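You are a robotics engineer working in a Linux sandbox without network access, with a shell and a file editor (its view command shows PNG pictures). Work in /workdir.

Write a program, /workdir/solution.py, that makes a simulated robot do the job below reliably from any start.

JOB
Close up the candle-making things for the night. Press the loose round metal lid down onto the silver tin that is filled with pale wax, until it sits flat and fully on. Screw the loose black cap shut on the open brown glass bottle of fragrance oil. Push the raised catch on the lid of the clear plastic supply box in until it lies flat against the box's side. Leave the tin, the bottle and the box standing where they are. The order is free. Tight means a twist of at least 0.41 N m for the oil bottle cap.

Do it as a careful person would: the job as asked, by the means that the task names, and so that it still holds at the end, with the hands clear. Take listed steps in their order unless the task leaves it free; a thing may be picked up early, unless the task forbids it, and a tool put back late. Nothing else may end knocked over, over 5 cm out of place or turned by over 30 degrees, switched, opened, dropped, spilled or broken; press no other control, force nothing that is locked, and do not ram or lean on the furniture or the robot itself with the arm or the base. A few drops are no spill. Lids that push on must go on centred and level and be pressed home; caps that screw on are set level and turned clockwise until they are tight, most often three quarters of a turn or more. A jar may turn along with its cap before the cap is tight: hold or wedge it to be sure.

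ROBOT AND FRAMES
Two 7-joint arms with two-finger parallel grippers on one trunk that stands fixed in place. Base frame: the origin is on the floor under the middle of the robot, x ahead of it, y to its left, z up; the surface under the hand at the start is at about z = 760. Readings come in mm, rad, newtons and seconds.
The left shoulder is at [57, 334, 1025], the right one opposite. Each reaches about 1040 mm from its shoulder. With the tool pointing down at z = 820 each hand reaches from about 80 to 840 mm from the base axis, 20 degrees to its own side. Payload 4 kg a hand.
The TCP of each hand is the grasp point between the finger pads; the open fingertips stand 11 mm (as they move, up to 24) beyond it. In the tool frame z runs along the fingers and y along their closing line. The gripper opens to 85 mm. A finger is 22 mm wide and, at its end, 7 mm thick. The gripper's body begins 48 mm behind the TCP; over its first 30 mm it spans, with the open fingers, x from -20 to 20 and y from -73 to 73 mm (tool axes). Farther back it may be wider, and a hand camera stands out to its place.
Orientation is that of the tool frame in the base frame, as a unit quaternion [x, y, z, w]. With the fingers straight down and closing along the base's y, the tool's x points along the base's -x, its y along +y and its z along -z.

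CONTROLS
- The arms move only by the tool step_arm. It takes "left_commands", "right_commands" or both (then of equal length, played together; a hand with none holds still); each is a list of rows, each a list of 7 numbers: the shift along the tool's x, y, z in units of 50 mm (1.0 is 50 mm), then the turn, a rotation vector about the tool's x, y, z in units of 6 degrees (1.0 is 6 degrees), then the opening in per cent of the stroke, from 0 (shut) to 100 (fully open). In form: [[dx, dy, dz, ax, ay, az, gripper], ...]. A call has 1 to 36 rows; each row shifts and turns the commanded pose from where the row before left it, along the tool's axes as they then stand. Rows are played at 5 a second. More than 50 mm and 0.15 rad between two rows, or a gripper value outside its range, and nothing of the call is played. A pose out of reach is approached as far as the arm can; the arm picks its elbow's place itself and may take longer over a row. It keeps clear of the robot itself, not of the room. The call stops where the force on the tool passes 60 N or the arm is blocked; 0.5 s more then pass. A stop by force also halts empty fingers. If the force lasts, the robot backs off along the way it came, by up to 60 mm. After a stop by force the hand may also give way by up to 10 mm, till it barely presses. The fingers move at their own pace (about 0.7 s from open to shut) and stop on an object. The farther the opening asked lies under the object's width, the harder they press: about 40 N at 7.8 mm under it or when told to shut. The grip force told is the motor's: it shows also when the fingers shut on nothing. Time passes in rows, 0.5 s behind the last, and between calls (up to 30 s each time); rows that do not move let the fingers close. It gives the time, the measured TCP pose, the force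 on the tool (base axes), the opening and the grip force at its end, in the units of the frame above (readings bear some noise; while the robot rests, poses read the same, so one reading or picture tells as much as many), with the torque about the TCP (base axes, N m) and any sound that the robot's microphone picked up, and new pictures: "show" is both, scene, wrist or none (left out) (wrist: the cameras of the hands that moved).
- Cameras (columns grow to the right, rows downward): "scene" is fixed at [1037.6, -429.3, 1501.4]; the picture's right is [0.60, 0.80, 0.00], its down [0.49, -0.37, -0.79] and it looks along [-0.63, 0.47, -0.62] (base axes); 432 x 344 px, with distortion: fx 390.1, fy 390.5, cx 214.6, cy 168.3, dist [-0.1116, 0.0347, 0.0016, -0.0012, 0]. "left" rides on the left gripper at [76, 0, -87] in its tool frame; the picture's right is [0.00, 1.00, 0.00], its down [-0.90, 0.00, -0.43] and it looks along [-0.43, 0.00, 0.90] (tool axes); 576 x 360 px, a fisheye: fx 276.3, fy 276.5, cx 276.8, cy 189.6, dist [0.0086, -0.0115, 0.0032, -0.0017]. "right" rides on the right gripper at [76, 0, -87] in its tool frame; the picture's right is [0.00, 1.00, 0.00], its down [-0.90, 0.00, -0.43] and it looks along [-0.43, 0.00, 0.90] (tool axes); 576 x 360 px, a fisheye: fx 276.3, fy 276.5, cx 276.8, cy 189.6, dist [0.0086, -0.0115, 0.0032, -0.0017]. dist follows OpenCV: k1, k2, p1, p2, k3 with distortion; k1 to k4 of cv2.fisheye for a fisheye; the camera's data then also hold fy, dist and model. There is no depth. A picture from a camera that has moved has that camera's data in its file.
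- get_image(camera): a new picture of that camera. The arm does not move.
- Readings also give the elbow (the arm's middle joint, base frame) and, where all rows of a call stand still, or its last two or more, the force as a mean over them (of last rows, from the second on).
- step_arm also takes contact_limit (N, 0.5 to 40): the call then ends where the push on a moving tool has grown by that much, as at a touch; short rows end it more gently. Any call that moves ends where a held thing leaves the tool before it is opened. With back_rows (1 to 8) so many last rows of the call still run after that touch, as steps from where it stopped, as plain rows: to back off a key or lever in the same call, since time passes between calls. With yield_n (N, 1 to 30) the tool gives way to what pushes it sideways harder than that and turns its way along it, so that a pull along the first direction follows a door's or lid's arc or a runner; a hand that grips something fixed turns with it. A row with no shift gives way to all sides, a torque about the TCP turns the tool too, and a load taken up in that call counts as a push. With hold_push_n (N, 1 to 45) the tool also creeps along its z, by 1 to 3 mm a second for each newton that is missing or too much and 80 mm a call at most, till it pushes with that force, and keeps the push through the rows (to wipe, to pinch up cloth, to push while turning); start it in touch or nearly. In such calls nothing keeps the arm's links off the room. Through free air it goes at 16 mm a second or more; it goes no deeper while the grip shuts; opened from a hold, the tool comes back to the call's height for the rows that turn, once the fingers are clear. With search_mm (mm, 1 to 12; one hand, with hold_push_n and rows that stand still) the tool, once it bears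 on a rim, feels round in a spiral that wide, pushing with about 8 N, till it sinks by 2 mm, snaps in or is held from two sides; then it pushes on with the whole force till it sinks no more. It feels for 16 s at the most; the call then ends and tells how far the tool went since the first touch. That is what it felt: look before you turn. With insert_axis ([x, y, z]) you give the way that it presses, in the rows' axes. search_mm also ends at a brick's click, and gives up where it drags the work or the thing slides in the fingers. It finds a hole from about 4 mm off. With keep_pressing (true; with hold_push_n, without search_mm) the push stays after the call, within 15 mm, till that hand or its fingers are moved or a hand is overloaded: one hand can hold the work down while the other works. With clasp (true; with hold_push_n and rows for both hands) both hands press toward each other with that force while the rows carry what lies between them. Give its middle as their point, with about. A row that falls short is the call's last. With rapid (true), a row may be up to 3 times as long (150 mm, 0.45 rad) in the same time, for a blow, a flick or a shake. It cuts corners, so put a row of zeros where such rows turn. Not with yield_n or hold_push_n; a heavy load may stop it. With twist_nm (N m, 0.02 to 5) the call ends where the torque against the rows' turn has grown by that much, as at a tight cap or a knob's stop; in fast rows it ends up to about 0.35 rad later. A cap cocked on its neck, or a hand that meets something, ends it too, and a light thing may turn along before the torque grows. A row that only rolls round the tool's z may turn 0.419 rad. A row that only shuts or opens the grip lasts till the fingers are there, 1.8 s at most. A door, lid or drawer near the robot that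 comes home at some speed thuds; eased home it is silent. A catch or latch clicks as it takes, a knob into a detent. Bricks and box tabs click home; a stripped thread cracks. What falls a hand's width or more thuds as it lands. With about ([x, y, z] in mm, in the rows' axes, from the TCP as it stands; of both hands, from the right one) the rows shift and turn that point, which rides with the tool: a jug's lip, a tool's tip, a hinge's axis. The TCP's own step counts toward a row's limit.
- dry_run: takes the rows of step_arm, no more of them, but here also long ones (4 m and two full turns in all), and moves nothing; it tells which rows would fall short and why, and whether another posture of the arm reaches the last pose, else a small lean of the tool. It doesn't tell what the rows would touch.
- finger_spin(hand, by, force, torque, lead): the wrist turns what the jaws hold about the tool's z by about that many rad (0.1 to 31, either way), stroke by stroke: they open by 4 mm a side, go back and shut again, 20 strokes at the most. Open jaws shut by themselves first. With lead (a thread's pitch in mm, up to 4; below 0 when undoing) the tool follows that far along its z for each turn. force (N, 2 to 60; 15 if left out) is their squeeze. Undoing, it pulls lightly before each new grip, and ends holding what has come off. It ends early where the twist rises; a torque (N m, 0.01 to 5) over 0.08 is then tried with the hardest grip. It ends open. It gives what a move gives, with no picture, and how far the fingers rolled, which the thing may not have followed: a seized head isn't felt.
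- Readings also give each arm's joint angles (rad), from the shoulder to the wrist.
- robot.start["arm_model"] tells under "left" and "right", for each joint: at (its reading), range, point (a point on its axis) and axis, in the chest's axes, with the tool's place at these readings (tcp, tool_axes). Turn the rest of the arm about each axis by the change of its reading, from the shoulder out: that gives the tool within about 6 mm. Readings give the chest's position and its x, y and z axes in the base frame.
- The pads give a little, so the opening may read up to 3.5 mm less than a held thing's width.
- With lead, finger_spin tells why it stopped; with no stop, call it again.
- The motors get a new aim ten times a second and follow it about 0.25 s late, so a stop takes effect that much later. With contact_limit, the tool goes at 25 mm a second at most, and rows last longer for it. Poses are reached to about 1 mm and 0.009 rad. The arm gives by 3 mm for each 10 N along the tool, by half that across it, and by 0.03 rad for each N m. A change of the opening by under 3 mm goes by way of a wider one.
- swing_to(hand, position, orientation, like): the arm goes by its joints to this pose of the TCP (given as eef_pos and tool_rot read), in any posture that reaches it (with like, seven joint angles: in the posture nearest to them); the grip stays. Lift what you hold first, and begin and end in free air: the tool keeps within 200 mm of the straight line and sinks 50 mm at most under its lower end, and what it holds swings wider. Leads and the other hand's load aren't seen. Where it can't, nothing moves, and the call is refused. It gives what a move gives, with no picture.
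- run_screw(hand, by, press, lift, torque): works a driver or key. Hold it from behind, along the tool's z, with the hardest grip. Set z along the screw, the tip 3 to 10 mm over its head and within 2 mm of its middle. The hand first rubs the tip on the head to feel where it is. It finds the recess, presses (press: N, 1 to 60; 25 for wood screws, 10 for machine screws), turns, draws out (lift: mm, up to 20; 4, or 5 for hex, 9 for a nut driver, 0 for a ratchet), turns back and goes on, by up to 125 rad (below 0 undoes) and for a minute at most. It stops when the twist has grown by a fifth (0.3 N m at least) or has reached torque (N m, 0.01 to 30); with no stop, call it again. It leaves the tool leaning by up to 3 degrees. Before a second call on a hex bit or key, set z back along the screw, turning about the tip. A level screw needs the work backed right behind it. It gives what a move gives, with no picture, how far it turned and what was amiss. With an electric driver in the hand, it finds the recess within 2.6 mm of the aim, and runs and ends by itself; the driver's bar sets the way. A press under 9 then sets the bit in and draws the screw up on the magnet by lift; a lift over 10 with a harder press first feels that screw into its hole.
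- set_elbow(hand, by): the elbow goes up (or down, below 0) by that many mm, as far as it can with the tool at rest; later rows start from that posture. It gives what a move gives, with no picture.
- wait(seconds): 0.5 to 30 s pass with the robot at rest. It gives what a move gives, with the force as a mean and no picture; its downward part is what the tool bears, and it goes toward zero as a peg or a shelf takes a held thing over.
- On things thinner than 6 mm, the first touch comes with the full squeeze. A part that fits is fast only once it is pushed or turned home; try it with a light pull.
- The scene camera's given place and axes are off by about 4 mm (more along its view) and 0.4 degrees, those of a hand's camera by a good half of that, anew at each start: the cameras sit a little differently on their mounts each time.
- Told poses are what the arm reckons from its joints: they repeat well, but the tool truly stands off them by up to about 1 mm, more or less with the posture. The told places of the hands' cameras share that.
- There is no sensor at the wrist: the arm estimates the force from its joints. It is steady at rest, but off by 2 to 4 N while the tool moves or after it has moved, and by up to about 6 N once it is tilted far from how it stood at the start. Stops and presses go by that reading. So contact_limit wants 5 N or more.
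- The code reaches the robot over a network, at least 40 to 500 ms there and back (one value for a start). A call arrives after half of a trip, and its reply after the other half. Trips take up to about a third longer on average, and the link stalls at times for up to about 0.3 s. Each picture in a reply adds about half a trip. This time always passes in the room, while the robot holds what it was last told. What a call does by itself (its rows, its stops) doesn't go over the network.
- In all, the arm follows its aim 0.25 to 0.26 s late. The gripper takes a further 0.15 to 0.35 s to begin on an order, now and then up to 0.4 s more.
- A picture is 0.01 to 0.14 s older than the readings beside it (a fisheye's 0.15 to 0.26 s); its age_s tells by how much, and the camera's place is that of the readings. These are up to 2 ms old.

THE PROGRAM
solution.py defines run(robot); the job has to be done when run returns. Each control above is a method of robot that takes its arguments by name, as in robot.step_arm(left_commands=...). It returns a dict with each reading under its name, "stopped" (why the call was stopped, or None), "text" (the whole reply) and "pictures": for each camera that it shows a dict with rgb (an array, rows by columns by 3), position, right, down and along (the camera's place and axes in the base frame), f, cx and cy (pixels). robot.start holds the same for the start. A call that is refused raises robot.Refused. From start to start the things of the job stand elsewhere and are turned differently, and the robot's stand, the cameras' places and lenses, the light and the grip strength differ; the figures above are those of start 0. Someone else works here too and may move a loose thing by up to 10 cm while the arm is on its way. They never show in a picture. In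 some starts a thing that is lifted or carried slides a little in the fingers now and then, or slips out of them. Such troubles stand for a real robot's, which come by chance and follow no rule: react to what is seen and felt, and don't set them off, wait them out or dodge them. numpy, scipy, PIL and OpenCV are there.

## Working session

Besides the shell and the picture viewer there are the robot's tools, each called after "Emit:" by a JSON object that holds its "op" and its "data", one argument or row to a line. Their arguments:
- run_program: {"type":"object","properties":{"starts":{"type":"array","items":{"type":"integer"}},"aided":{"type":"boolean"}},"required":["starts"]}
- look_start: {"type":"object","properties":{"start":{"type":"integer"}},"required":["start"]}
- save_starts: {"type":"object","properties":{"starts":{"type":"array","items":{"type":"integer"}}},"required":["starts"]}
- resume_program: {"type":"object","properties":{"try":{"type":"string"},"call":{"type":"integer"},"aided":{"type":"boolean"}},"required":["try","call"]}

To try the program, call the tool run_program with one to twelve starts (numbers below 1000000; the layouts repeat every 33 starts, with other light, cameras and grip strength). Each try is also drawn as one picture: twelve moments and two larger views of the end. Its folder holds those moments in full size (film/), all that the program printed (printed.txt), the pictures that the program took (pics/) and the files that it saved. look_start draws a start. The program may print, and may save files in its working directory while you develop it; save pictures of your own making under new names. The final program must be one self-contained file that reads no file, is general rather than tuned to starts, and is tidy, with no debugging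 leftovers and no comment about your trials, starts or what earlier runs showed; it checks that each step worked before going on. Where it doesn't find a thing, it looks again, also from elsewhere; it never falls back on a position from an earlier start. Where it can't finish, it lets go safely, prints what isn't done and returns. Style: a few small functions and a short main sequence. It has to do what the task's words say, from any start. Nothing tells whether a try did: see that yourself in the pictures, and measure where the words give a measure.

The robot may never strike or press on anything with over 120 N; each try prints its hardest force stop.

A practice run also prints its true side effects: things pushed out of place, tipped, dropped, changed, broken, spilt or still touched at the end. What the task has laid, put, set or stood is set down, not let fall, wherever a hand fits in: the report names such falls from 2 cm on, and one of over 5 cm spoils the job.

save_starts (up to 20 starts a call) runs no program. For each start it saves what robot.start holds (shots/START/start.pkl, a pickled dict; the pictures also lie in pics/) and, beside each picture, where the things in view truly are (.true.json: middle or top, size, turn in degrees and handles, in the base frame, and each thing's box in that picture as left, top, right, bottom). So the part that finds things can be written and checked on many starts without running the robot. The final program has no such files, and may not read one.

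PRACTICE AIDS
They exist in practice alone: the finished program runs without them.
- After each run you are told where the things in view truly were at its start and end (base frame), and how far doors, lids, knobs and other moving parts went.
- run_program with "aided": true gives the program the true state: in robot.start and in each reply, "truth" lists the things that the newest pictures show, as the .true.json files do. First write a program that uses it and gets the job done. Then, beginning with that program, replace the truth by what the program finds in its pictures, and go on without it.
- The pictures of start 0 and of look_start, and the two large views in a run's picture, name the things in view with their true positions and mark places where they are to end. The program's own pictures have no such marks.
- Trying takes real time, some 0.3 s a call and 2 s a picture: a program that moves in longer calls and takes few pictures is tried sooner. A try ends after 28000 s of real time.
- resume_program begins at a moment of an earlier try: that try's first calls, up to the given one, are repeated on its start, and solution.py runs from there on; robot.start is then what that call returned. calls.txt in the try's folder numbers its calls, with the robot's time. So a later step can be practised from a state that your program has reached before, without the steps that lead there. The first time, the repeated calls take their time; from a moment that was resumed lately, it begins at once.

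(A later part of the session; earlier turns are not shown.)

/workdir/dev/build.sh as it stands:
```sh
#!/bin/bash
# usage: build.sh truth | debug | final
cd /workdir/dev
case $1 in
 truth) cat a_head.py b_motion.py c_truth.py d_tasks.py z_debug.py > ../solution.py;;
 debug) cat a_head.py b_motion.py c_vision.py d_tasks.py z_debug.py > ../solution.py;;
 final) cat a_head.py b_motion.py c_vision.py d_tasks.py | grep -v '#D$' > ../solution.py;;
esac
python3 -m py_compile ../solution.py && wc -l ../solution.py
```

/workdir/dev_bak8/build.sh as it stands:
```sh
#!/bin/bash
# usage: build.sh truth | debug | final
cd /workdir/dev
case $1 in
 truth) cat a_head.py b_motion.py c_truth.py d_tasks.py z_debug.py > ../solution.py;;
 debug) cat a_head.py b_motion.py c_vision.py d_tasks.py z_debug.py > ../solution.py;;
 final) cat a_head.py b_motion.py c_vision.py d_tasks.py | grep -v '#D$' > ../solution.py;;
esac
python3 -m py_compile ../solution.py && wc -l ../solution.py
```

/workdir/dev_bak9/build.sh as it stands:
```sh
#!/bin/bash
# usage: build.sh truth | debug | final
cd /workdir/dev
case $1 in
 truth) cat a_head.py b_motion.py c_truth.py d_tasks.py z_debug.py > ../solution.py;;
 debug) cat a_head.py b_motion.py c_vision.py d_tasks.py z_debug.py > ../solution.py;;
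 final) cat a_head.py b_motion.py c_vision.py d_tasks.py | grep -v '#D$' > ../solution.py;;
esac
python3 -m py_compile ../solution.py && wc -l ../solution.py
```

```bash
cd /workdir; cat runs/079_start250/log.txt | cut -c1-160; bash dev/build.sh final; cp solution.py dev/final_v5.py; diff dev/final_v4.py solution.py; awk 'length>100' solution.py | wc -l; grep -n "dlog\|LOG(\|TAG\|TRUTH\|SEEN\|FOUND" solution.py | wc -l
```

```text
[6] hooked [-1.  -0.5 -0.8] lid [792, 63, 808] y-92 t2; candle [792, 63, 782] y-3 t0; cap [680, -20, 766] y-90 t0; bottle [760, -89, 800] y-17 t0; catch [706, -
[9] hook 1 tilt 2 rim -1.8 slid 1.5 sunk 7.3  lid [793, 64, 803] y-92 t2; candle [793, 64, 782] y-2 t0; cap [680, -20, 766] y-90 t0; bottle [760, -89, 800] y-17
!! True
END lid [793, 64, 802] y-92 t0; candle [793, 64, 782] y-2 t0; cap [680, -20, 766] y-90 t0; bottle [760, -89, 800] y-17 t0; catch [706, -270, 812] a80.0 t 114.0
1232 ../solution.py
794a795
>     arm.move(*aim.pose(0, 7, aside=12), step=5.0)    # a lid that bears on the rim drags the tin
796,797c797
<     arm.glide([aim.pose(0, 3, aside=12)]
<               + [aim.pose(side * ahead, above, side * tilt) for ahead, above, tilt in hook], 15.0)
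---
>     arm.glide([aim.pose(side * ahead, above, side * tilt) for ahead, above, tilt in hook], 15.0)
0
0
```

Emit:
{"op": "run_program", "data": {
  "starts": [283,259,260,261,262,263,264,265,266,267,268,269]
}}

```text
start 283: the program ran to its end; ended at 448 s after 295 calls; force stops 0; side effects: none; picture: runs/080_start283/film.png
truly, at the start (base frame, mm): lavender tin candle middle [790.0, 66.0, 782.0], turned -4.0 degrees; fragrance oil bottle middle [760.0, -89.0, 800.0], turned -17.0 degrees; supply box catch middle [698.0, -270.0, 813.0], turned to 80.0 degrees (shut 0.0, open 80.0); dye bottle middle [738.0, -322.0, 805.0], turned -176.0 degrees; dye bottle cap middle [737.0, -267.0, 805.0], turned -178.0 degrees; dye bottle cap middle [739.0, -339.0, 805.0], turned -176.0 degrees; dye bottle middle [737.0, -250.0, 805.0], turned -178.0 degrees; supply box lid middle [769.0, -270.0, 829.0], turned to -0.0 degrees (shut 0.0, open 115.0); dye bottle cap middle [727.0, -283.0, 774.0], turned -178.0 degrees; dye bottle middle [729.0, -327.0, 774.0], turned 3.0 degrees; dye bottle middle [727.0, -266.0, 774.0], turned -178.0 degrees; long tealight wick middle [738.0, -198.0, 810.0], turned -90.0 degrees; dye bottle cap middle [730.0, -344.0, 774.0], turned 3.0 degrees; dye bottle cap middle [734.0, -222.0, 774.0], turned 172.0 degrees; long tealight wick middle [772.0, -310.0, 810.0], turned -90.0 degrees; lift-out tray middle [770.0, -270.0, 804.0], turned -90.0 degrees
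truly, at the end (base frame, mm): lavender tin candle middle [801.0, 60.0, 782.0], turned -3.0 degrees; fragrance oil bottle middle [760.0, -91.0, 800.0], turned -16.0 degrees; supply box catch middle [708.0, -272.0, 804.0], turned to -0.0 degrees (shut 0.0, open 80.0); dye bottle middle [742.0, -323.0, 805.0], turned -176.0 degrees; dye bottle cap middle [743.0, -340.0, 805.0], turned -176.0 degrees; dye bottle cap middle [741.0, -268.0, 805.0], turned -177.0 degrees; dye bottle middle [740.0, -251.0, 805.0], turned -177.0 degrees; supply box lid middle [774.0, -271.0, 829.0], turned to -0.0 degrees (shut 0.0, open 115.0); dye bottle middle [733.0, -328.0, 774.0], turned 4.0 degrees; dye bottle cap middle [734.0, -345.0, 774.0], turned 4.0 degrees; dye bottle cap middle [732.0, -284.0, 774.0], turned -177.0 degrees; dye bottle middle [731.0, -267.0, 774.0], turned -177.0 degrees; long tealight wick middle [741.0, -199.0, 810.0], turned -89.0 degrees; long tealight wick middle [777.0, -311.0, 810.0], turned -89.0 degrees; dye bottle cap middle [738.0, -223.0, 774.0], turned 173.0 degrees; lift-out tray middle [774.0, -271.0, 804.0], turned -89.0 degrees
truly, parts that move: supply box catch turns from 0 (shut) to 80 (open) degrees: 80 at the start, -0 to 80 on the way, -0 at the end; supply box lid turns from 0 (shut) to 115 (open) degrees: -0 at the start, -0 to -0 on the way, -0 at the end
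Done with pressing the lid on the tin: all round it stands -0.0 to -0.0 mm over its seat
Done with screwing the cap on the bottle: it resists with 0.77 N m
Done with pushing in the box's catch: it lies flat

start 259: the program ran to its end; ended at 433 s after 284 calls; force stops 0; side effects: none; picture: runs/080_start259/film.png
truly, at the start (base frame, mm): lavender tin candle middle [716.0, 232.0, 782.0], turned 84.0 degrees; fragrance oil bottle middle [591.0, 40.0, 800.0], turned -57.0 degrees; supply box catch middle [648.0, -270.0, 813.0], turned to 80.0 degrees (shut 0.0, open 80.0); tin lid middle [630.0, 150.0, 766.0], turned -90.0 degrees; long tealight wick middle [688.0, -198.0, 810.0], turned -90.0 degrees; dye bottle middle [687.0, -249.0, 805.0], turned -178.0 degrees; dye bottle cap middle [687.0, -267.0, 805.0], turned -178.0 degrees; oil bottle cap middle [630.0, -20.0, 766.0], turned -90.0 degrees; supply box lid middle [719.0, -270.0, 829.0], turned to -0.0 degrees (shut 0.0, open 115.0); dye bottle middle [687.0, -205.0, 774.0], turned 172.0 degrees; dye bottle cap middle [684.0, -222.0, 774.0], turned 172.0 degrees; dye bottle middle [677.0, -265.0, 774.0], turned -178.0 degrees; dye bottle middle [688.0, -321.0, 805.0], turned -176.0 degrees; dye bottle middle [729.0, -231.0, 805.0], turned 12.0 degrees; dye bottle cap middle [677.0, -283.0, 774.0], turned -178.0 degrees; dye bottle cap middle [732.0, -248.0, 805.0], turned 12.0 degrees
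truly, at the end (base frame, mm): lavender tin candle middle [723.0, 230.0, 782.0], turned 85.0 degrees; fragrance oil bottle middle [592.0, 41.0, 800.0], turned -56.0 degrees; supply box catch middle [658.0, -272.0, 804.0], turned to -0.0 degrees (shut 0.0, open 80.0); dye bottle middle [692.0, -323.0, 805.0], turned -176.0 degrees; dye bottle cap middle [694.0, -340.0, 805.0], turned -176.0 degrees; dye bottle cap middle [692.0, -268.0, 805.0], turned -177.0 degrees; dye bottle middle [691.0, -251.0, 805.0], turned -177.0 degrees; supply box lid middle [724.0, -271.0, 829.0], turned to -0.0 degrees (shut 0.0, open 115.0); dye bottle middle [684.0, -328.0, 774.0], turned 4.0 degrees; dye bottle cap middle [682.0, -284.0, 774.0], turned -177.0 degrees; dye bottle cap middle [685.0, -345.0, 774.0], turned 4.0 degrees; dye bottle middle [681.0, -267.0, 774.0], turned -177.0 degrees; long tealight wick middle [691.0, -200.0, 810.0], turned -89.0 degrees; long tealight wick middle [727.0, -311.0, 810.0], turned -89.0 degrees; lift-out tray middle [724.0, -271.0, 804.0], turned -89.0 degrees; dye bottle cap middle [688.0, -224.0, 774.0], turned 173.0 degrees
truly, parts that move: supply box catch turns from 0 (shut) to 80 (open) degrees: 80 at the start, -0 to 80 on the way, -0 at the end; supply box lid turns from 0 (shut) to 115 (open) degrees: -0 at the start, -0 to -0 on the way, -0 at the end
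Done with pressing the lid on the tin: all round it stands 0.3 to 0.6 mm over its seat
Done with screwing the cap on the bottle: it resists with 0.62 N m
Done with pushing in the box's catch: it lies flat

start 260: the program ran to its end; ended at 589 s after 367 calls; force stops 0; side effects: none; picture: runs/080_start260/film.png
truly, at the start (base frame, mm): lavender tin candle middle [831.0, 289.0, 782.0], turned 86.0 degrees; fragrance oil bottle middle [680.0, 20.0, 800.0], turned -165.0 degrees; supply box catch middle [698.0, -170.0, 813.0], turned to 80.0 degrees (shut 0.0, open 80.0); tin lid middle [680.0, 250.0, 766.0], turned -90.0 degrees; oil bottle cap middle [680.0, 80.0, 766.0], turned -90.0 degrees; dye bottle cap middle [737.0, -167.0, 805.0], turned -178.0 degrees; dye bottle middle [737.0, -150.0, 805.0], turned -178.0 degrees; dye bottle middle [738.0, -222.0, 805.0], turned -176.0 degrees; dye bottle cap middle [739.0, -239.0, 805.0], turned -176.0 degrees; long tealight wick middle [738.0, -98.0, 810.0], turned -90.0 degrees; supply box lid middle [769.0, -170.0, 829.0], turned to -0.0 degrees (shut 0.0, open 115.0); dye bottle middle [727.0, -166.0, 774.0], turned -178.0 degrees; dye bottle cap middle [727.0, -183.0, 774.0], turned -178.0 degrees; dye bottle middle [729.0, -227.0, 774.0], turned 3.0 degrees; dye bottle cap middle [730.0, -244.0, 774.0], turned 3.0 degrees; dye bottle cap middle [734.0, -122.0, 774.0], turned 172.0 degrees
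truly, at the end (base frame, mm): lavender tin candle middle [843.0, 350.0, 782.0], turned 78.0 degrees; fragrance oil bottle middle [680.0, 19.0, 800.0], turned -164.0 degrees; supply box catch middle [707.0, -171.0, 804.0], turned to -0.0 degrees (shut 0.0, open 80.0); dye bottle cap middle [742.0, -239.0, 805.0], turned -176.0 degrees; dye bottle middle [741.0, -222.0, 805.0], turned -176.0 degrees; dye bottle cap middle [734.0, -245.0, 774.0], turned 3.0 degrees; dye bottle middle [733.0, -227.0, 774.0], turned 3.0 degrees; dye bottle cap middle [740.0, -168.0, 805.0], turned -178.0 degrees; dye bottle cap middle [730.0, -184.0, 774.0], turned -178.0 degrees; supply box lid middle [772.0, -171.0, 829.0], turned to -0.0 degrees (shut 0.0, open 115.0); dye bottle middle [740.0, -150.0, 805.0], turned -178.0 degrees; dye bottle cap middle [761.0, -248.0, 774.0], turned 2.0 degrees; long tealight wick middle [775.0, -211.0, 810.0], turned -89.0 degrees; dye bottle middle [760.0, -231.0, 774.0], turned 2.0 degrees; dye bottle middle [730.0, -166.0, 774.0], turned -178.0 degrees; lift-out tray middle [773.0, -171.0, 804.0], turned -89.0 degrees
truly, parts that move: supply box catch turns from 0 (shut) to 80 (open) degrees: 80 at the start, -0 to 80 on the way, -0 at the end; supply box lid turns from 0 (shut) to 115 (open) degrees: -0 at the start, -0 to -0 on the way, -0 at the end
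Done with pressing the lid on the tin: all round it stands -0.2 to 0.1 mm over its seat
Done with screwing the cap on the bottle: it resists with 0.64 N m
Done with pushing in the box's catch: it lies flat

start 261: the program ran to its end; ended at 496 s after 312 calls; force stops 0; side effects: none; picture: runs/080_start261/film.png
truly, at the start (base frame, mm): lavender tin candle middle [821.0, 356.0, 782.0], turned 118.0 degrees; fragrance oil bottle middle [610.0, -28.0, 800.0], turned -61.0 degrees; supply box catch middle [698.0, -170.0, 813.0], turned to 80.0 degrees (shut 0.0, open 80.0); dye bottle middle [737.0, -150.0, 805.0], turned -178.0 degrees; dye bottle cap middle [737.0, -167.0, 805.0], turned -178.0 degrees; dye bottle middle [738.0, -222.0, 805.0], turned -176.0 degrees; dye bottle cap middle [739.0, -239.0, 805.0], turned -176.0 degrees; supply box lid middle [769.0, -170.0, 829.0], turned to -0.0 degrees (shut 0.0, open 115.0); dye bottle middle [727.0, -166.0, 774.0], turned -178.0 degrees; dye bottle middle [729.0, -227.0, 774.0], turned 3.0 degrees; dye bottle cap middle [734.0, -122.0, 774.0], turned 172.0 degrees
truly, at the end (base frame, mm): lavender tin candle middle [843.0, 442.0, 782.0], turned 115.0 degrees; fragrance oil bottle middle [609.0, -27.0, 800.0], turned -60.0 degrees; supply box catch middle [708.0, -172.0, 804.0], turned to -0.0 degrees (shut 0.0, open 80.0); dye bottle cap middle [743.0, -240.0, 805.0], turned -176.0 degrees; dye bottle middle [741.0, -223.0, 805.0], turned -176.0 degrees; dye bottle cap middle [734.0, -245.0, 774.0], turned 4.0 degrees; oil bottle cap middle [609.0, -27.0, 837.0], turned -94.0 degrees; dye bottle middle [733.0, -228.0, 774.0], turned 4.0 degrees; dye bottle cap middle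 [741.0, -168.0, 805.0], turned -177.0 degrees; dye bottle cap middle [732.0, -184.0, 774.0], turned -177.0 degrees; supply box lid middle [773.0, -171.0, 829.0], turned to -0.0 degrees (shut 0.0, open 115.0); dye bottle middle [740.0, -151.0, 805.0], turned -177.0 degrees; dye bottle cap middle [761.0, -249.0, 774.0], turned 3.0 degrees; long tealight wick middle [776.0, -211.0, 810.0], turned -89.0 degrees; dye bottle middle [760.0, -232.0, 774.0], turned 3.0 degrees; dye bottle middle [731.0, -167.0, 774.0], turned -177.0 degrees
truly, parts that move: supply box catch turns from 0 (shut) to 80 (open) degrees: 80 at the start, -0 to 80 on the way, -0 at the end; supply box lid turns from 0 (shut) to 115 (open) degrees: -0 at the start, -0 to -0 on the way, -0 at the end; wax scale tare button slides from 0 (shut) to 2 (open) mm: -0 at the start, -0 to -0 on the way, -0 at the end
Done with pressing the lid on the tin: all round it stands 0.1 to 0.4 mm over its seat
Done with screwing the cap on the bottle: it resists with 0.61 N m
Done with pushing in the box's catch: it lies flat

start 262: the program ran to its end; ended at 581 s after 352 calls; force stops 0; side effects: none; picture: runs/080_start262/film.png
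truly, at the start (base frame, mm): lavender tin candle middle [779.0, 188.0, 782.0], turned 162.0 degrees; fragrance oil bottle middle [695.0, 38.0, 800.0], turned -154.0 degrees; supply box catch middle [698.0, -270.0, 813.0], turned to 80.0 degrees (shut 0.0, open 80.0); tin lid middle [680.0, 150.0, 766.0], turned -90.0 degrees; dye bottle cap middle [737.0, -267.0, 805.0], turned -178.0 degrees; dye bottle middle [737.0, -250.0, 805.0], turned -178.0 degrees; dye bottle middle [738.0, -322.0, 805.0], turned -176.0 degrees; dye bottle cap middle [739.0, -339.0, 805.0], turned -176.0 degrees; supply box lid middle [769.0, -270.0, 829.0], turned to -0.0 degrees (shut 0.0, open 115.0); long tealight wick middle [738.0, -198.0, 810.0], turned -90.0 degrees; dye bottle middle [727.0, -266.0, 774.0], turned -178.0 degrees; dye bottle cap middle [727.0, -283.0, 774.0], turned -178.0 degrees; dye bottle middle [729.0, -327.0, 774.0], turned 3.0 degrees; dye bottle cap middle [730.0, -344.0, 774.0], turned 3.0 degrees; dye bottle cap middle [734.0, -222.0, 774.0], turned 172.0 degrees; dye bottle middle [737.0, -205.0, 774.0], turned 172.0 degrees
truly, at the end (base frame, mm): lavender tin candle middle [780.0, 129.0, 782.0], turned 162.0 degrees; fragrance oil bottle middle [696.0, 37.0, 800.0], turned -166.0 degrees; supply box catch middle [709.0, -272.0, 804.0], turned to -0.0 degrees (shut 0.0, open 80.0); dye bottle middle [743.0, -323.0, 805.0], turned -175.0 degrees; dye bottle cap middle [745.0, -340.0, 805.0], turned -175.0 degrees; dye bottle cap middle [742.0, -268.0, 805.0], turned -177.0 degrees; dye bottle middle [741.0, -251.0, 805.0], turned -177.0 degrees; supply box lid middle [774.0, -270.0, 829.0], turned to -0.0 degrees (shut 0.0, open 115.0); dye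 bottle middle [735.0, -328.0, 774.0], turned 4.0 degrees; dye bottle cap middle [736.0, -345.0, 774.0], turned 4.0 degrees; dye bottle middle [731.0, -267.0, 774.0], turned -177.0 degrees; long tealight wick middle [741.0, -199.0, 810.0], turned -89.0 degrees; long tealight wick middle [777.0, -311.0, 810.0], turned -89.0 degrees; dye bottle cap middle [738.0, -223.0, 774.0], turned 173.0 degrees; lift-out tray middle [775.0, -271.0, 804.0], turned -89.0 degrees; dye bottle middle [763.0, -331.0, 774.0], turned 3.0 degrees
truly, parts that move: supply box catch turns from 0 (shut) to 80 (open) degrees: 80 at the start, -0 to 80 on the way, -0 at the end; supply box lid turns from 0 (shut) to 115 (open) degrees: -0 at the start, -0 to -0 on the way, -0 at the end
Trouble with pressing the lid on the tin: the tin is not where it seemed to be
Done with screwing the cap on the bottle: it resists with 0.64 N m
Done with pushing in the box's catch: it lies flat
Done with pressing the lid on the tin: all round it stands -0.1 to 0.2 mm over its seat

start 263: the program ran to its end; ended at 458 s after 289 calls; force stops 0; side effects: none; picture: runs/080_start263/film.png
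truly, at the start (base frame, mm): lavender tin candle middle [659.0, 288.0, 782.0], turned 105.0 degrees; fragrance oil bottle middle [716.0, 181.0, 800.0], turned 44.0 degrees; supply box catch middle [598.0, -220.0, 813.0], turned to 80.0 degrees (shut 0.0, open 80.0); tin lid middle [580.0, 200.0, 766.0], turned -90.0 degrees; oil bottle cap middle [580.0, 30.0, 766.0], turned -90.0 degrees; long tealight wick middle [638.0, -148.0, 810.0], turned -90.0 degrees; dye bottle middle [637.0, -200.0, 805.0], turned -178.0 degrees; dye bottle cap middle [637.0, -217.0, 805.0], turned -178.0 degrees; supply box lid middle [669.0, -220.0, 829.0], turned to -0.0 degrees (shut 0.0, open 115.0); dye bottle middle [679.0, -181.0, 805.0], turned 12.0 degrees; dye bottle middle [637.0, -155.0, 774.0], turned 172.0 degrees; dye bottle middle [638.0, -272.0, 805.0], turned -176.0 degrees; dye bottle cap middle [634.0, -172.0, 774.0], turned 172.0 degrees; dye bottle middle [627.0, -216.0, 774.0], turned -178.0 degrees; dye bottle cap middle [682.0, -198.0, 805.0], turned 12.0 degrees; dye bottle cap middle [627.0, -233.0, 774.0], turned -178.0 degrees
truly, at the end (base frame, mm): lavender tin candle middle [664.0, 289.0, 782.0], turned 105.0 degrees; fragrance oil bottle middle [716.0, 182.0, 800.0], turned 44.0 degrees; supply box catch middle [608.0, -223.0, 804.0], turned to -0.0 degrees (shut 0.0, open 80.0); dye bottle cap middle [643.0, -291.0, 805.0], turned -175.0 degrees; dye bottle middle [642.0, -274.0, 805.0], turned -175.0 degrees; tin lid middle [664.0, 289.0, 800.0], turned -76.0 degrees; dye bottle cap middle [641.0, -219.0, 805.0], turned -177.0 degrees; supply box lid middle [673.0, -222.0, 829.0], turned to -0.0 degrees (shut 0.0, open 115.0); dye bottle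 cap middle [634.0, -296.0, 774.0], turned 4.0 degrees; dye bottle middle [633.0, -279.0, 774.0], turned 4.0 degrees; dye bottle middle [640.0, -202.0, 805.0], turned -177.0 degrees; long tealight wick middle [676.0, -262.0, 810.0], turned -89.0 degrees; dye bottle cap middle [631.0, -235.0, 774.0], turned -177.0 degrees; dye bottle cap middle [662.0, -300.0, 774.0], turned 3.0 degrees; dye bottle middle [630.0, -218.0, 774.0], turned -177.0 degrees; dye bottle middle [661.0, -283.0, 774.0], turned 3.0 degrees
truly, parts that move: supply box catch turns from 0 (shut) to 80 (open) degrees: 80 at the start, -0 to 80 on the way, -0 at the end; supply box lid turns from 0 (shut) to 115 (open) degrees: -0 at the start, -0 to -0 on the way, -0 at the end
Done with pressing the lid on the tin: all round it stands -0.5 to -0.2 mm over its seat
Done with screwing the cap on the bottle: it resists with 0.64 N m
Done with pushing in the box's catch: it lies flat

start 264: the program ran to its end; ended at 527 s after 349 calls; force stops 0; side effects: none; picture: runs/080_start264/film.png
truly, at the start (base frame, mm): lavender tin candle middle [673.0, 145.0, 782.0], turned 113.0 degrees; fragrance oil bottle middle [741.0, -8.0, 800.0], turned 19.0 degrees; supply box catch middle [598.0, -220.0, 813.0], turned to 80.0 degrees (shut 0.0, open 80.0); supply box lid middle [669.0, -220.0, 829.0], turned to -0.0 degrees (shut 0.0, open 115.0); dye bottle middle [637.0, -200.0, 805.0], turned -178.0 degrees; dye bottle cap middle [637.0, -217.0, 805.0], turned -178.0 degrees; long tealight wick middle [638.0, -148.0, 810.0], turned -90.0 degrees; dye bottle middle [638.0, -272.0, 805.0], turned -176.0 degrees; dye bottle cap middle [639.0, -289.0, 805.0], turned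 -176.0 degrees; dye bottle middle [679.0, -181.0, 805.0], turned 12.0 degrees; dye bottle cap middle [682.0, -198.0, 805.0], turned 12.0 degrees; dye bottle middle [627.0, -216.0, 774.0], turned -178.0 degrees; dye bottle cap middle [634.0, -172.0, 774.0], turned 172.0 degrees; lift-out tray middle [670.0, -220.0, 804.0], turned -90.0 degrees; dye bottle cap middle [627.0, -233.0, 774.0], turned -178.0 degrees; dye bottle middle [637.0, -155.0, 774.0], turned 172.0 degrees
truly, at the end (base frame, mm): lavender tin candle middle [682.0, 142.0, 782.0], turned 114.0 degrees; fragrance oil bottle middle [741.0, -8.0, 800.0], turned 16.0 degrees; supply box catch middle [607.0, -222.0, 804.0], turned to -0.0 degrees (shut 0.0, open 80.0); dye bottle cap middle [642.0, -290.0, 805.0], turned -176.0 degrees; dye bottle middle [641.0, -273.0, 805.0], turned -176.0 degrees; supply box lid middle [672.0, -222.0, 829.0], turned to -0.0 degrees (shut 0.0, open 115.0); dye bottle cap middle [640.0, -218.0, 805.0], turned -178.0 degrees; dye bottle cap middle [633.0, -295.0, 774.0], turned 3.0 degrees; dye bottle middle [632.0, -278.0, 774.0], turned 3.0 degrees; dye bottle middle [640.0, -201.0, 805.0], turned -178.0 degrees; long tealight wick middle [675.0, -262.0, 810.0], turned -90.0 degrees; dye bottle cap middle [630.0, -235.0, 774.0], turned -178.0 degrees; dye bottle cap middle [661.0, -299.0, 774.0], turned 2.0 degrees; dye bottle middle [660.0, -282.0, 774.0], turned 2.0 degrees; dye bottle middle [630.0, -217.0, 774.0], turned -178.0 degrees; lift-out tray middle [673.0, -222.0, 804.0], turned -90.0 degrees
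truly, parts that move: supply box catch turns from 0 (shut) to 80 (open) degrees: 80 at the start, -0 to 80 on the way, -0 at the end; supply box lid turns from 0 (shut) to 115 (open) degrees: -0 at the start, -0 to -0 on the way, -0 at the end
Done with pressing the lid on the tin: all round it stands -0.2 to -0.0 mm over its seat
Done with screwing the cap on the bottle: it resists with 0.62 N m
Done with pushing in the box's catch: it lies flat

start 265: the program ran to its end; ended at 619 s after 361 calls; force stops 0; side effects: none; picture: runs/080_start265/film.png
truly, at the start (base frame, mm): lavender tin candle middle [782.0, 227.0, 782.0], turned -119.0 degrees; fragrance oil bottle middle [737.0, 42.0, 800.0], turned -115.0 degrees; supply box catch middle [698.0, -220.0, 813.0], turned to 80.0 degrees (shut 0.0, open 80.0); tin lid middle [680.0, 200.0, 766.0], turned -90.0 degrees; dye bottle middle [737.0, -199.0, 805.0], turned -178.0 degrees; long tealight wick middle [738.0, -148.0, 810.0], turned -90.0 degrees; dye bottle cap middle [737.0, -217.0, 805.0], turned -178.0 degrees; oil bottle cap middle [680.0, 30.0, 766.0], turned -90.0 degrees; dye bottle middle [738.0, -271.0, 805.0], turned -176.0 degrees; supply box lid middle [769.0, -220.0, 829.0], turned to -0.0 degrees (shut 0.0, open 115.0); dye bottle middle [727.0, -215.0, 774.0], turned -178.0 degrees; dye bottle cap middle [734.0, -172.0, 774.0], turned 172.0 degrees; dye bottle cap middle [739.0, -289.0, 805.0], turned -176.0 degrees; dye bottle cap middle [727.0, -233.0, 774.0], turned -178.0 degrees; dye bottle middle [737.0, -155.0, 774.0], turned 172.0 degrees; dye bottle middle [779.0, -181.0, 805.0], turned 12.0 degrees
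truly, at the end (base frame, mm): lavender tin candle middle [770.0, 311.0, 782.0], turned -117.0 degrees; fragrance oil bottle middle [737.0, 41.0, 800.0], turned -133.0 degrees; supply box catch middle [708.0, -222.0, 804.0], turned to -0.0 degrees (shut 0.0, open 80.0); dye bottle cap middle [743.0, -290.0, 805.0], turned -175.0 degrees; dye bottle middle [742.0, -272.0, 805.0], turned -175.0 degrees; dye bottle cap middle [741.0, -218.0, 805.0], turned -177.0 degrees; dye bottle cap middle [734.0, -295.0, 774.0], turned 4.0 degrees; dye bottle middle [733.0, -278.0, 774.0], turned 4.0 degrees; dye bottle middle [740.0, -201.0, 805.0], turned -177.0 degrees; tin lid middle [770.0, 311.0, 800.0], turned -87.0 degrees; supply box lid middle [773.0, -221.0, 829.0], turned to -0.0 degrees (shut 0.0, open 115.0); dye bottle cap middle [731.0, -234.0, 774.0], turned -177.0 degrees; dye bottle middle [730.0, -217.0, 774.0], turned -177.0 degrees; long tealight wick middle [776.0, -261.0, 810.0], turned -89.0 degrees; dye bottle cap middle [762.0, -298.0, 774.0], turned 3.0 degrees; dye bottle middle [761.0, -281.0, 774.0], turned 3.0 degrees
truly, parts that move: supply box catch turns from 0 (shut) to 80 (open) degrees: 80 at the start, -0 to 80 on the way, -0 at the end; supply box lid turns from 0 (shut) to 115 (open) degrees: -0 at the start, -0 to -0 on the way, -0 at the end
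Trouble with pressing the lid on the tin: the tin is not where it seemed to be
Done with screwing the cap on the bottle: it resists with 0.64 N m
Done with pushing in the box's catch: it lies flat
Done with pressing the lid on the tin: all round it stands 0.7 to 1.0 mm over its seat

start 266: the program ran to its end; ended at 558 s after 317 calls; force stops 0; side effects: none; picture: runs/080_start266/film.png
truly, at the start (base frame, mm): lavender tin candle middle [748.0, 189.0, 782.0], turned 39.0 degrees; fragrance oil bottle middle [710.0, 97.0, 800.0], turned -102.0 degrees; supply box catch middle [648.0, -220.0, 813.0], turned to 80.0 degrees (shut 0.0, open 80.0); long tealight wick middle [688.0, -148.0, 810.0], turned -90.0 degrees; dye bottle middle [687.0, -200.0, 805.0], turned -178.0 degrees; dye bottle cap middle [687.0, -217.0, 805.0], turned -178.0 degrees; supply box lid middle [719.0, -220.0, 829.0], turned to -0.0 degrees (shut 0.0, open 115.0); dye bottle middle [688.0, -272.0, 805.0], turned -176.0 degrees; dye bottle cap middle [684.0, -172.0, 774.0], turned 172.0 degrees; dye bottle middle [687.0, -155.0, 774.0], turned 172.0 degrees; dye bottle middle [677.0, -216.0, 774.0], turned -178.0 degrees; dye bottle middle [729.0, -181.0, 805.0], turned 12.0 degrees; oil bottle cap middle [630.0, 30.0, 766.0], turned -90.0 degrees; dye bottle cap middle [689.0, -289.0, 805.0], turned -176.0 degrees; dye bottle cap middle [677.0, -233.0, 774.0], turned -178.0 degrees; dye bottle cap middle [732.0, -198.0, 805.0], turned 12.0 degrees
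truly, at the end (base frame, mm): lavender tin candle middle [757.0, 186.0, 782.0], turned 39.0 degrees; fragrance oil bottle middle [711.0, 96.0, 800.0], turned -102.0 degrees; supply box catch middle [657.0, -222.0, 804.0], turned to -0.0 degrees (shut 0.0, open 80.0); dye bottle cap middle [693.0, -290.0, 805.0], turned -176.0 degrees; dye bottle middle [691.0, -273.0, 805.0], turned -176.0 degrees; dye bottle cap middle [691.0, -218.0, 805.0], turned -178.0 degrees; dye bottle cap middle [684.0, -295.0, 774.0], turned 3.0 degrees; dye bottle middle [683.0, -278.0, 774.0], turned 3.0 degrees; supply box lid middle [723.0, -221.0, 829.0], turned to -0.0 degrees (shut 0.0, open 115.0); dye bottle middle [690.0, -201.0, 805.0], turned -178.0 degrees; dye bottle cap middle [681.0, -234.0, 774.0], turned -178.0 degrees; long tealight wick middle [726.0, -261.0, 810.0], turned -90.0 degrees; dye bottle middle [680.0, -217.0, 774.0], turned -178.0 degrees; dye bottle cap middle [711.0, -299.0, 774.0], turned 2.0 degrees; dye bottle middle [711.0, -282.0, 774.0], turned 2.0 degrees; lift-out tray middle [723.0, -221.0, 804.0], turned -90.0 degrees
truly, parts that move: supply box catch turns from 0 (shut) to 80 (open) degrees: 80 at the start, -0 to 80 on the way, -0 at the end; supply box lid turns from 0 (shut) to 115 (open) degrees: -0 at the start, -0 to -0 on the way, -0 at the end
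Done with pressing the lid on the tin: all round it stands -1.3 to -1.2 mm over its seat
Trouble with screwing the cap on the bottle: the bottle cap has slipped in the fingers
Done with pushing in the box's catch: it lies flat
Done with screwing the cap on the bottle: it resists with 0.73 N m

start 267: the program ran to its end; ended at 445 s after 300 calls; force stops 0; side effects: none; picture: runs/080_start267/film.png
truly, at the start (base frame, mm): lavender tin candle middle [712.0, 35.0, 782.0], turned 123.0 degrees; fragrance oil bottle middle [588.0, -75.0, 800.0], turned -108.0 degrees; supply box catch middle [598.0, -220.0, 813.0], turned to 80.0 degrees (shut 0.0, open 80.0); dye bottle middle [638.0, -272.0, 805.0], turned -176.0 degrees; dye bottle cap middle [637.0, -217.0, 805.0], turned -178.0 degrees; supply box lid middle [669.0, -220.0, 829.0], turned to -0.0 degrees (shut 0.0, open 115.0); dye bottle middle [637.0, -200.0, 805.0], turned -178.0 degrees; dye bottle cap middle [639.0, -289.0, 805.0], turned -176.0 degrees; long tealight wick middle [638.0, -148.0, 810.0], turned -90.0 degrees; dye bottle middle [627.0, -216.0, 774.0], turned -178.0 degrees; dye bottle middle [629.0, -277.0, 774.0], turned 3.0 degrees; long tealight wick middle [672.0, -260.0, 810.0], turned -90.0 degrees; dye bottle cap middle [630.0, -294.0, 774.0], turned 3.0 degrees; lift-out tray middle [670.0, -220.0, 804.0], turned -90.0 degrees; dye bottle cap middle [682.0, -198.0, 805.0], turned 12.0 degrees; dye bottle middle [679.0, -181.0, 805.0], turned 12.0 degrees
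truly, at the end (base frame, mm): lavender tin candle middle [720.0, 33.0, 782.0], turned 123.0 degrees; fragrance oil bottle middle [586.0, -71.0, 800.0], turned -123.0 degrees; supply box catch middle [607.0, -223.0, 804.0], turned to -0.0 degrees (shut 0.0, open 80.0); dye bottle cap middle [643.0, -291.0, 805.0], turned -176.0 degrees; dye bottle middle [641.0, -274.0, 805.0], turned -176.0 degrees; dye bottle cap middle [641.0, -219.0, 805.0], turned -177.0 degrees; supply box lid middle [672.0, -222.0, 829.0], turned to -0.0 degrees (shut 0.0, open 115.0); dye bottle cap middle [634.0, -296.0, 774.0], turned 4.0 degrees; dye bottle middle [633.0, -279.0, 774.0], turned 4.0 degrees; dye bottle middle [640.0, -202.0, 805.0], turned -177.0 degrees; long tealight wick middle [676.0, -262.0, 810.0], turned -89.0 degrees; dye bottle cap middle [631.0, -235.0, 774.0], turned -177.0 degrees; dye bottle cap middle [661.0, -300.0, 774.0], turned 3.0 degrees; dye bottle middle [630.0, -218.0, 774.0], turned -177.0 degrees; dye bottle middle [661.0, -283.0, 774.0], turned 3.0 degrees; lift-out tray middle [673.0, -222.0, 804.0], turned -89.0 degrees
truly, parts that move: supply box catch turns from 0 (shut) to 80 (open) degrees: 80 at the start, -0 to 80 on the way, -0 at the end; supply box lid turns from 0 (shut) to 115 (open) degrees: -0 at the start, -0 to -0 on the way, -0 at the end
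Done with pressing the lid on the tin: all round it stands -0.5 to -0.2 mm over its seat
Done with screwing the cap on the bottle: it resists with 0.61 N m
Done with pushing in the box's catch: it lies flat

start 268: the program ran to its end; ended at 477 s after 297 calls; force stops 0; side effects: none; picture: runs/080_start268/film.png
truly, at the start (base frame, mm): lavender tin candle middle [738.0, 269.0, 782.0], turned -99.0 degrees; fragrance oil bottle middle [744.0, -38.0, 800.0], turned 177.0 degrees; supply box catch middle [648.0, -220.0, 813.0], turned to 80.0 degrees (shut 0.0, open 80.0); tin lid middle [630.0, 200.0, 766.0], turned -90.0 degrees; oil bottle cap middle [630.0, 30.0, 766.0], turned -90.0 degrees; dye bottle middle [687.0, -200.0, 805.0], turned -178.0 degrees; dye bottle cap middle [687.0, -217.0, 805.0], turned -178.0 degrees; long tealight wick middle [688.0, -148.0, 810.0], turned -90.0 degrees; supply box lid middle [719.0, -220.0, 829.0], turned to -0.0 degrees (shut 0.0, open 115.0); dye bottle middle [688.0, -272.0, 805.0], turned -176.0 degrees; tabbed wick middle [836.0, 146.0, 790.0], turned -90.0 degrees; tabbed wick middle [845.0, 212.0, 790.0], turned -90.0 degrees; dye bottle cap middle [689.0, -289.0, 805.0], turned -176.0 degrees; dye bottle middle [677.0, -216.0, 774.0], turned -178.0 degrees; dye bottle cap middle [684.0, -172.0, 774.0], turned 172.0 degrees; dye bottle cap middle [677.0, -233.0, 774.0], turned -178.0 degrees
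truly, at the end (base frame, mm): lavender tin candle middle [744.0, 269.0, 782.0], turned -100.0 degrees; fragrance oil bottle middle [740.0, -37.0, 800.0], turned 165.0 degrees; supply box catch middle [658.0, -222.0, 804.0], turned to -0.0 degrees (shut 0.0, open 80.0); dye bottle cap middle [695.0, -290.0, 805.0], turned -174.0 degrees; dye bottle middle [693.0, -273.0, 805.0], turned -174.0 degrees; dye bottle cap middle [691.0, -218.0, 805.0], turned -176.0 degrees; dye bottle cap middle [686.0, -295.0, 774.0], turned 5.0 degrees; dye bottle middle [685.0, -278.0, 774.0], turned 5.0 degrees; supply box lid middle [723.0, -220.0, 829.0], turned to -0.0 degrees (shut 0.0, open 115.0); dye bottle middle [690.0, -201.0, 805.0], turned -176.0 degrees; dye bottle cap middle [682.0, -234.0, 774.0], turned -176.0 degrees; long tealight wick middle [727.0, -260.0, 810.0], turned -88.0 degrees; dye bottle middle [681.0, -217.0, 774.0], turned -176.0 degrees; dye bottle cap middle [714.0, -298.0, 774.0], turned 4.0 degrees; tin lid middle [744.0, 269.0, 800.0], turned -70.0 degrees; lift-out tray middle [724.0, -220.0, 804.0], turned -88.0 degrees
truly, parts that move: supply box catch turns from 0 (shut) to 80 (open) degrees: 80 at the start, -0 to 80 on the way, -0 at the end; supply box lid turns from 0 (shut) to 115 (open) degrees: -0 at the start, -0 to -0 on the way, -0 at the end
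Done with pressing the lid on the tin: all round it stands -0.4 to -0.2 mm over its seat
Done with screwing the cap on the bottle: it resists with 0.58 N m
Done with pushing in the box's catch: it lies flat

start 269: the program ran to its end; ended at 490 s after 292 calls; force stops 0; side effects: none; picture: runs/080_start269/film.png
truly, at the start (base frame, mm): lavender tin candle middle [795.0, 51.0, 782.0], turned 179.0 degrees; fragrance oil bottle middle [603.0, -76.0, 800.0], turned 66.0 degrees; supply box catch middle [648.0, -220.0, 813.0], turned to 80.0 degrees (shut 0.0, open 80.0); tin lid middle [630.0, 200.0, 766.0], turned -90.0 degrees; dye bottle middle [688.0, -272.0, 805.0], turned -176.0 degrees; dye bottle cap middle [689.0, -289.0, 805.0], turned -176.0 degrees; dye bottle cap middle [687.0, -217.0, 805.0], turned -178.0 degrees; dye bottle middle [687.0, -200.0, 805.0], turned -178.0 degrees; supply box lid middle [719.0, -220.0, 829.0], turned to -0.0 degrees (shut 0.0, open 115.0); dye bottle middle [679.0, -277.0, 774.0], turned 3.0 degrees; dye bottle cap middle [680.0, -294.0, 774.0], turned 3.0 degrees; dye bottle cap middle [677.0, -233.0, 774.0], turned -178.0 degrees; dye bottle middle [677.0, -216.0, 774.0], turned -178.0 degrees; long tealight wick middle [688.0, -148.0, 810.0], turned -90.0 degrees; long tealight wick middle [722.0, -260.0, 810.0], turned -90.0 degrees; lift-out tray middle [720.0, -220.0, 804.0], turned -90.0 degrees
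truly, at the end (base frame, mm): lavender tin candle middle [809.0, 48.0, 782.0], turned 180.0 degrees; fragrance oil bottle middle [602.0, -76.0, 800.0], turned 50.0 degrees; supply box catch middle [658.0, -222.0, 804.0], turned to -0.0 degrees (shut 0.0, open 80.0); dye bottle cap middle [694.0, -290.0, 805.0], turned -175.0 degrees; dye bottle middle [693.0, -273.0, 805.0], turned -175.0 degrees; dye bottle cap middle [692.0, -218.0, 805.0], turned -177.0 degrees; dye bottle cap middle [686.0, -295.0, 774.0], turned 4.0 degrees; dye bottle middle [684.0, -278.0, 774.0], turned 4.0 degrees; supply box lid middle [724.0, -220.0, 829.0], turned to -0.0 degrees (shut 0.0, open 115.0); oil bottle cap middle [602.0, -76.0, 837.0], turned -108.0 degrees; dye bottle middle [691.0, -201.0, 805.0], turned -177.0 degrees; dye bottle cap middle [682.0, -234.0, 774.0], turned -177.0 degrees; long tealight wick middle [727.0, -260.0, 810.0], turned -89.0 degrees; dye bottle middle [681.0, -217.0, 774.0], turned -177.0 degrees; dye bottle cap middle [713.0, -298.0, 774.0], turned 3.0 degrees; dye bottle middle [712.0, -281.0, 774.0], turned 3.0 degrees
truly, parts that move: supply box catch turns from 0 (shut) to 80 (open) degrees: 80 at the start, -0 to 80 on the way, -0 at the end; supply box lid turns from 0 (shut) to 115 (open) degrees: -0 at the start, -0 to -0 on the way, -0 at the end
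Done with pressing the lid on the tin: all round it stands -0.3 to 0.2 mm over its seat
Done with screwing the cap on the bottle: it resists with 0.63 N m
Done with pushing in the box's catch: it lies flat
```

View /workdir/runs/080_start262/film.png

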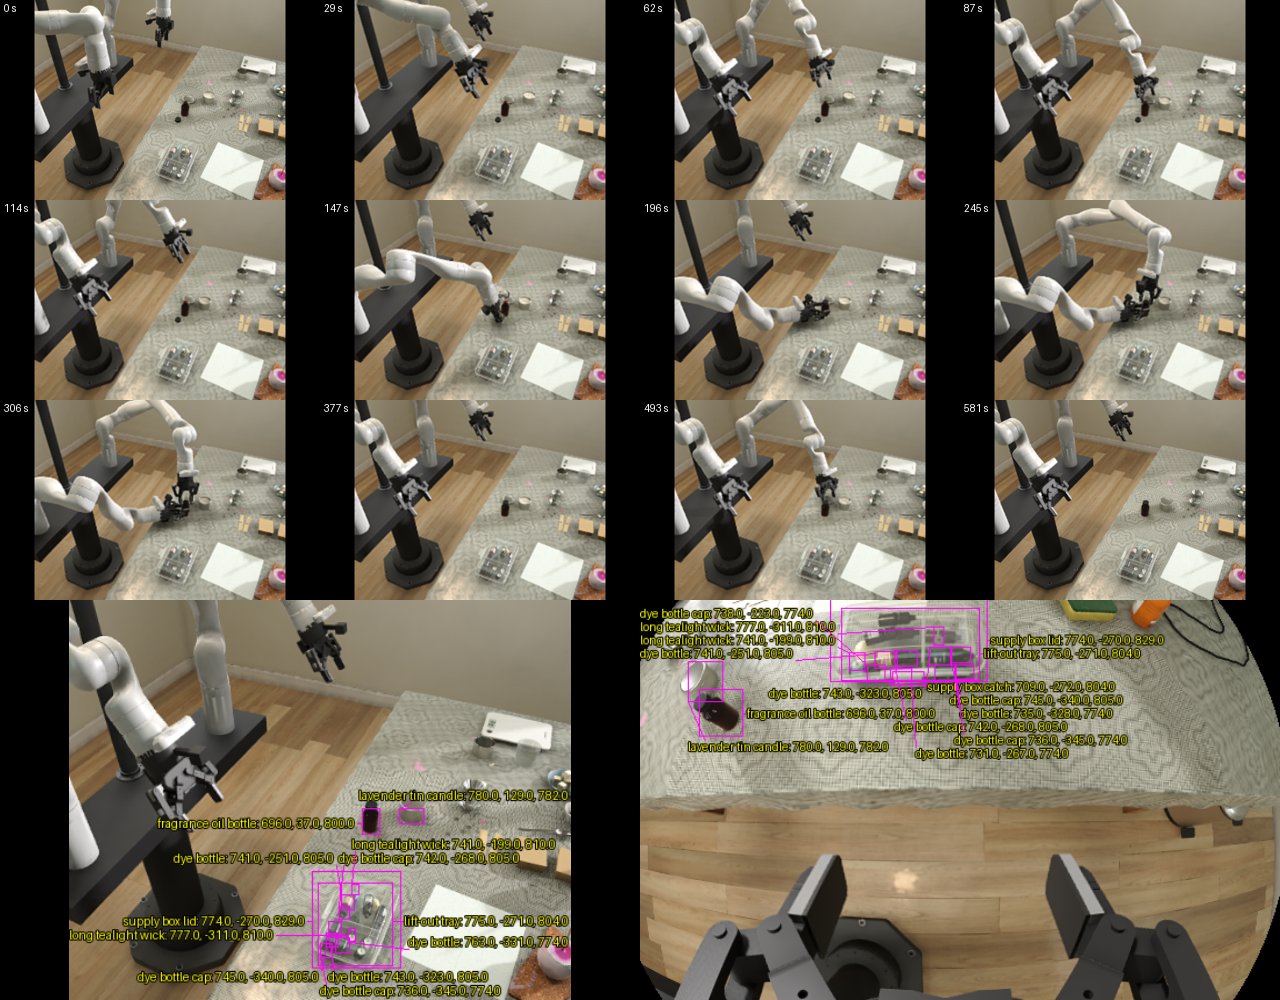

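```bash
cd /workdir; cat dev/track.py; echo ----; cat dev/moved.py; ls runs/080_start262/film
```

```text
import sys,glob,json,os
exec(open('/workdir/dev/final_v1.py').read())
from PIL import Image
def pic(f):
    j=json.load(open(f[:-4]+'.json')); j={k:(np.array(v) if isinstance(v,list) else v) for k,v in j.items()}
    j['rgb']=np.array(Image.open(f).convert('RGB')); j.setdefault('f',j.get('fx')); return j
if __name__=='__main__':
    d=sys.argv[1]; c=np.array([float(sys.argv[2]),float(sys.argv[3]),804]); ims=[]
    for f in sorted(glob.glob(d+'/pics/*_[lr]*.png')):
        p=pic(f)
        if np.linalg.norm((p['position']-c)[:2])>float(sys.argv[4]): continue
        im=cv2.remap(p['rgb'],*pixels(p,c+square(80,1.0)[::-1,::-1]),cv2.INTER_CUBIC).copy()
        cv2.circle(im,(79,79),32,(255,0,0),1); cv2.putText(im,os.path.basename(f)[:5],(2,12),0,0.45,(255,0,0),1); ims.append(im)
    ims+=[ims[0]*0]*(-len(ims)%8)
    Image.fromarray(np.vstack([np.hstack(ims[k:k+8]) for k in range(0,len(ims),8)])).save('/workdir/dev/v.png')
----
import sys,glob,json,os
src=open('/workdir/dev/track.py').read().split("if __name__")[0]; exec(src)
rows=[]
for a in sys.argv[1:]:
    d,x,y=a.split(','); c=np.array([float(x),float(y),804]); ims=[]
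    for f in sorted(glob.glob('/workdir/runs/'+d+'/pics/*_[lr]*.png')):
        p=pic(f)
        if np.linalg.norm((p['position']-c)[:2])>210 or os.path.basename(f).startswith('000'): continue
        im=cv2.remap(p['rgb'],*pixels(p,c+square(120,1.5)[::-1,::-1]),cv2.INTER_CUBIC).copy()
        cv2.circle(im,(79,79),21,(255,0,0),1); cv2.putText(im,d[-3:]+' '+os.path.basename(f)[:5]+f" z{p['position'][2]:.0f}",(2,12),0,0.42,(255,0,0),1); ims.append(im)
    ims=(ims+[ims[0]*0]*8)[:8]; rows.append(np.hstack(ims))
Image.fromarray(np.vstack(rows)).save('/workdir/dev/v.png')
00_0s.png
01_29s.png
02_62s.png
03_87s.png
04_114s.png
05_147s.png
06_196s.png
07_245s.png
08_306s.png
09_377s.png
10_493s.png
11_581s.png
```

```bash
cd /workdir; python3 dev/moved.py 080_start260,831,289 080_start261,821,356 080_start262,779,188 080_start265,782,227
```

```text
(no output)
```

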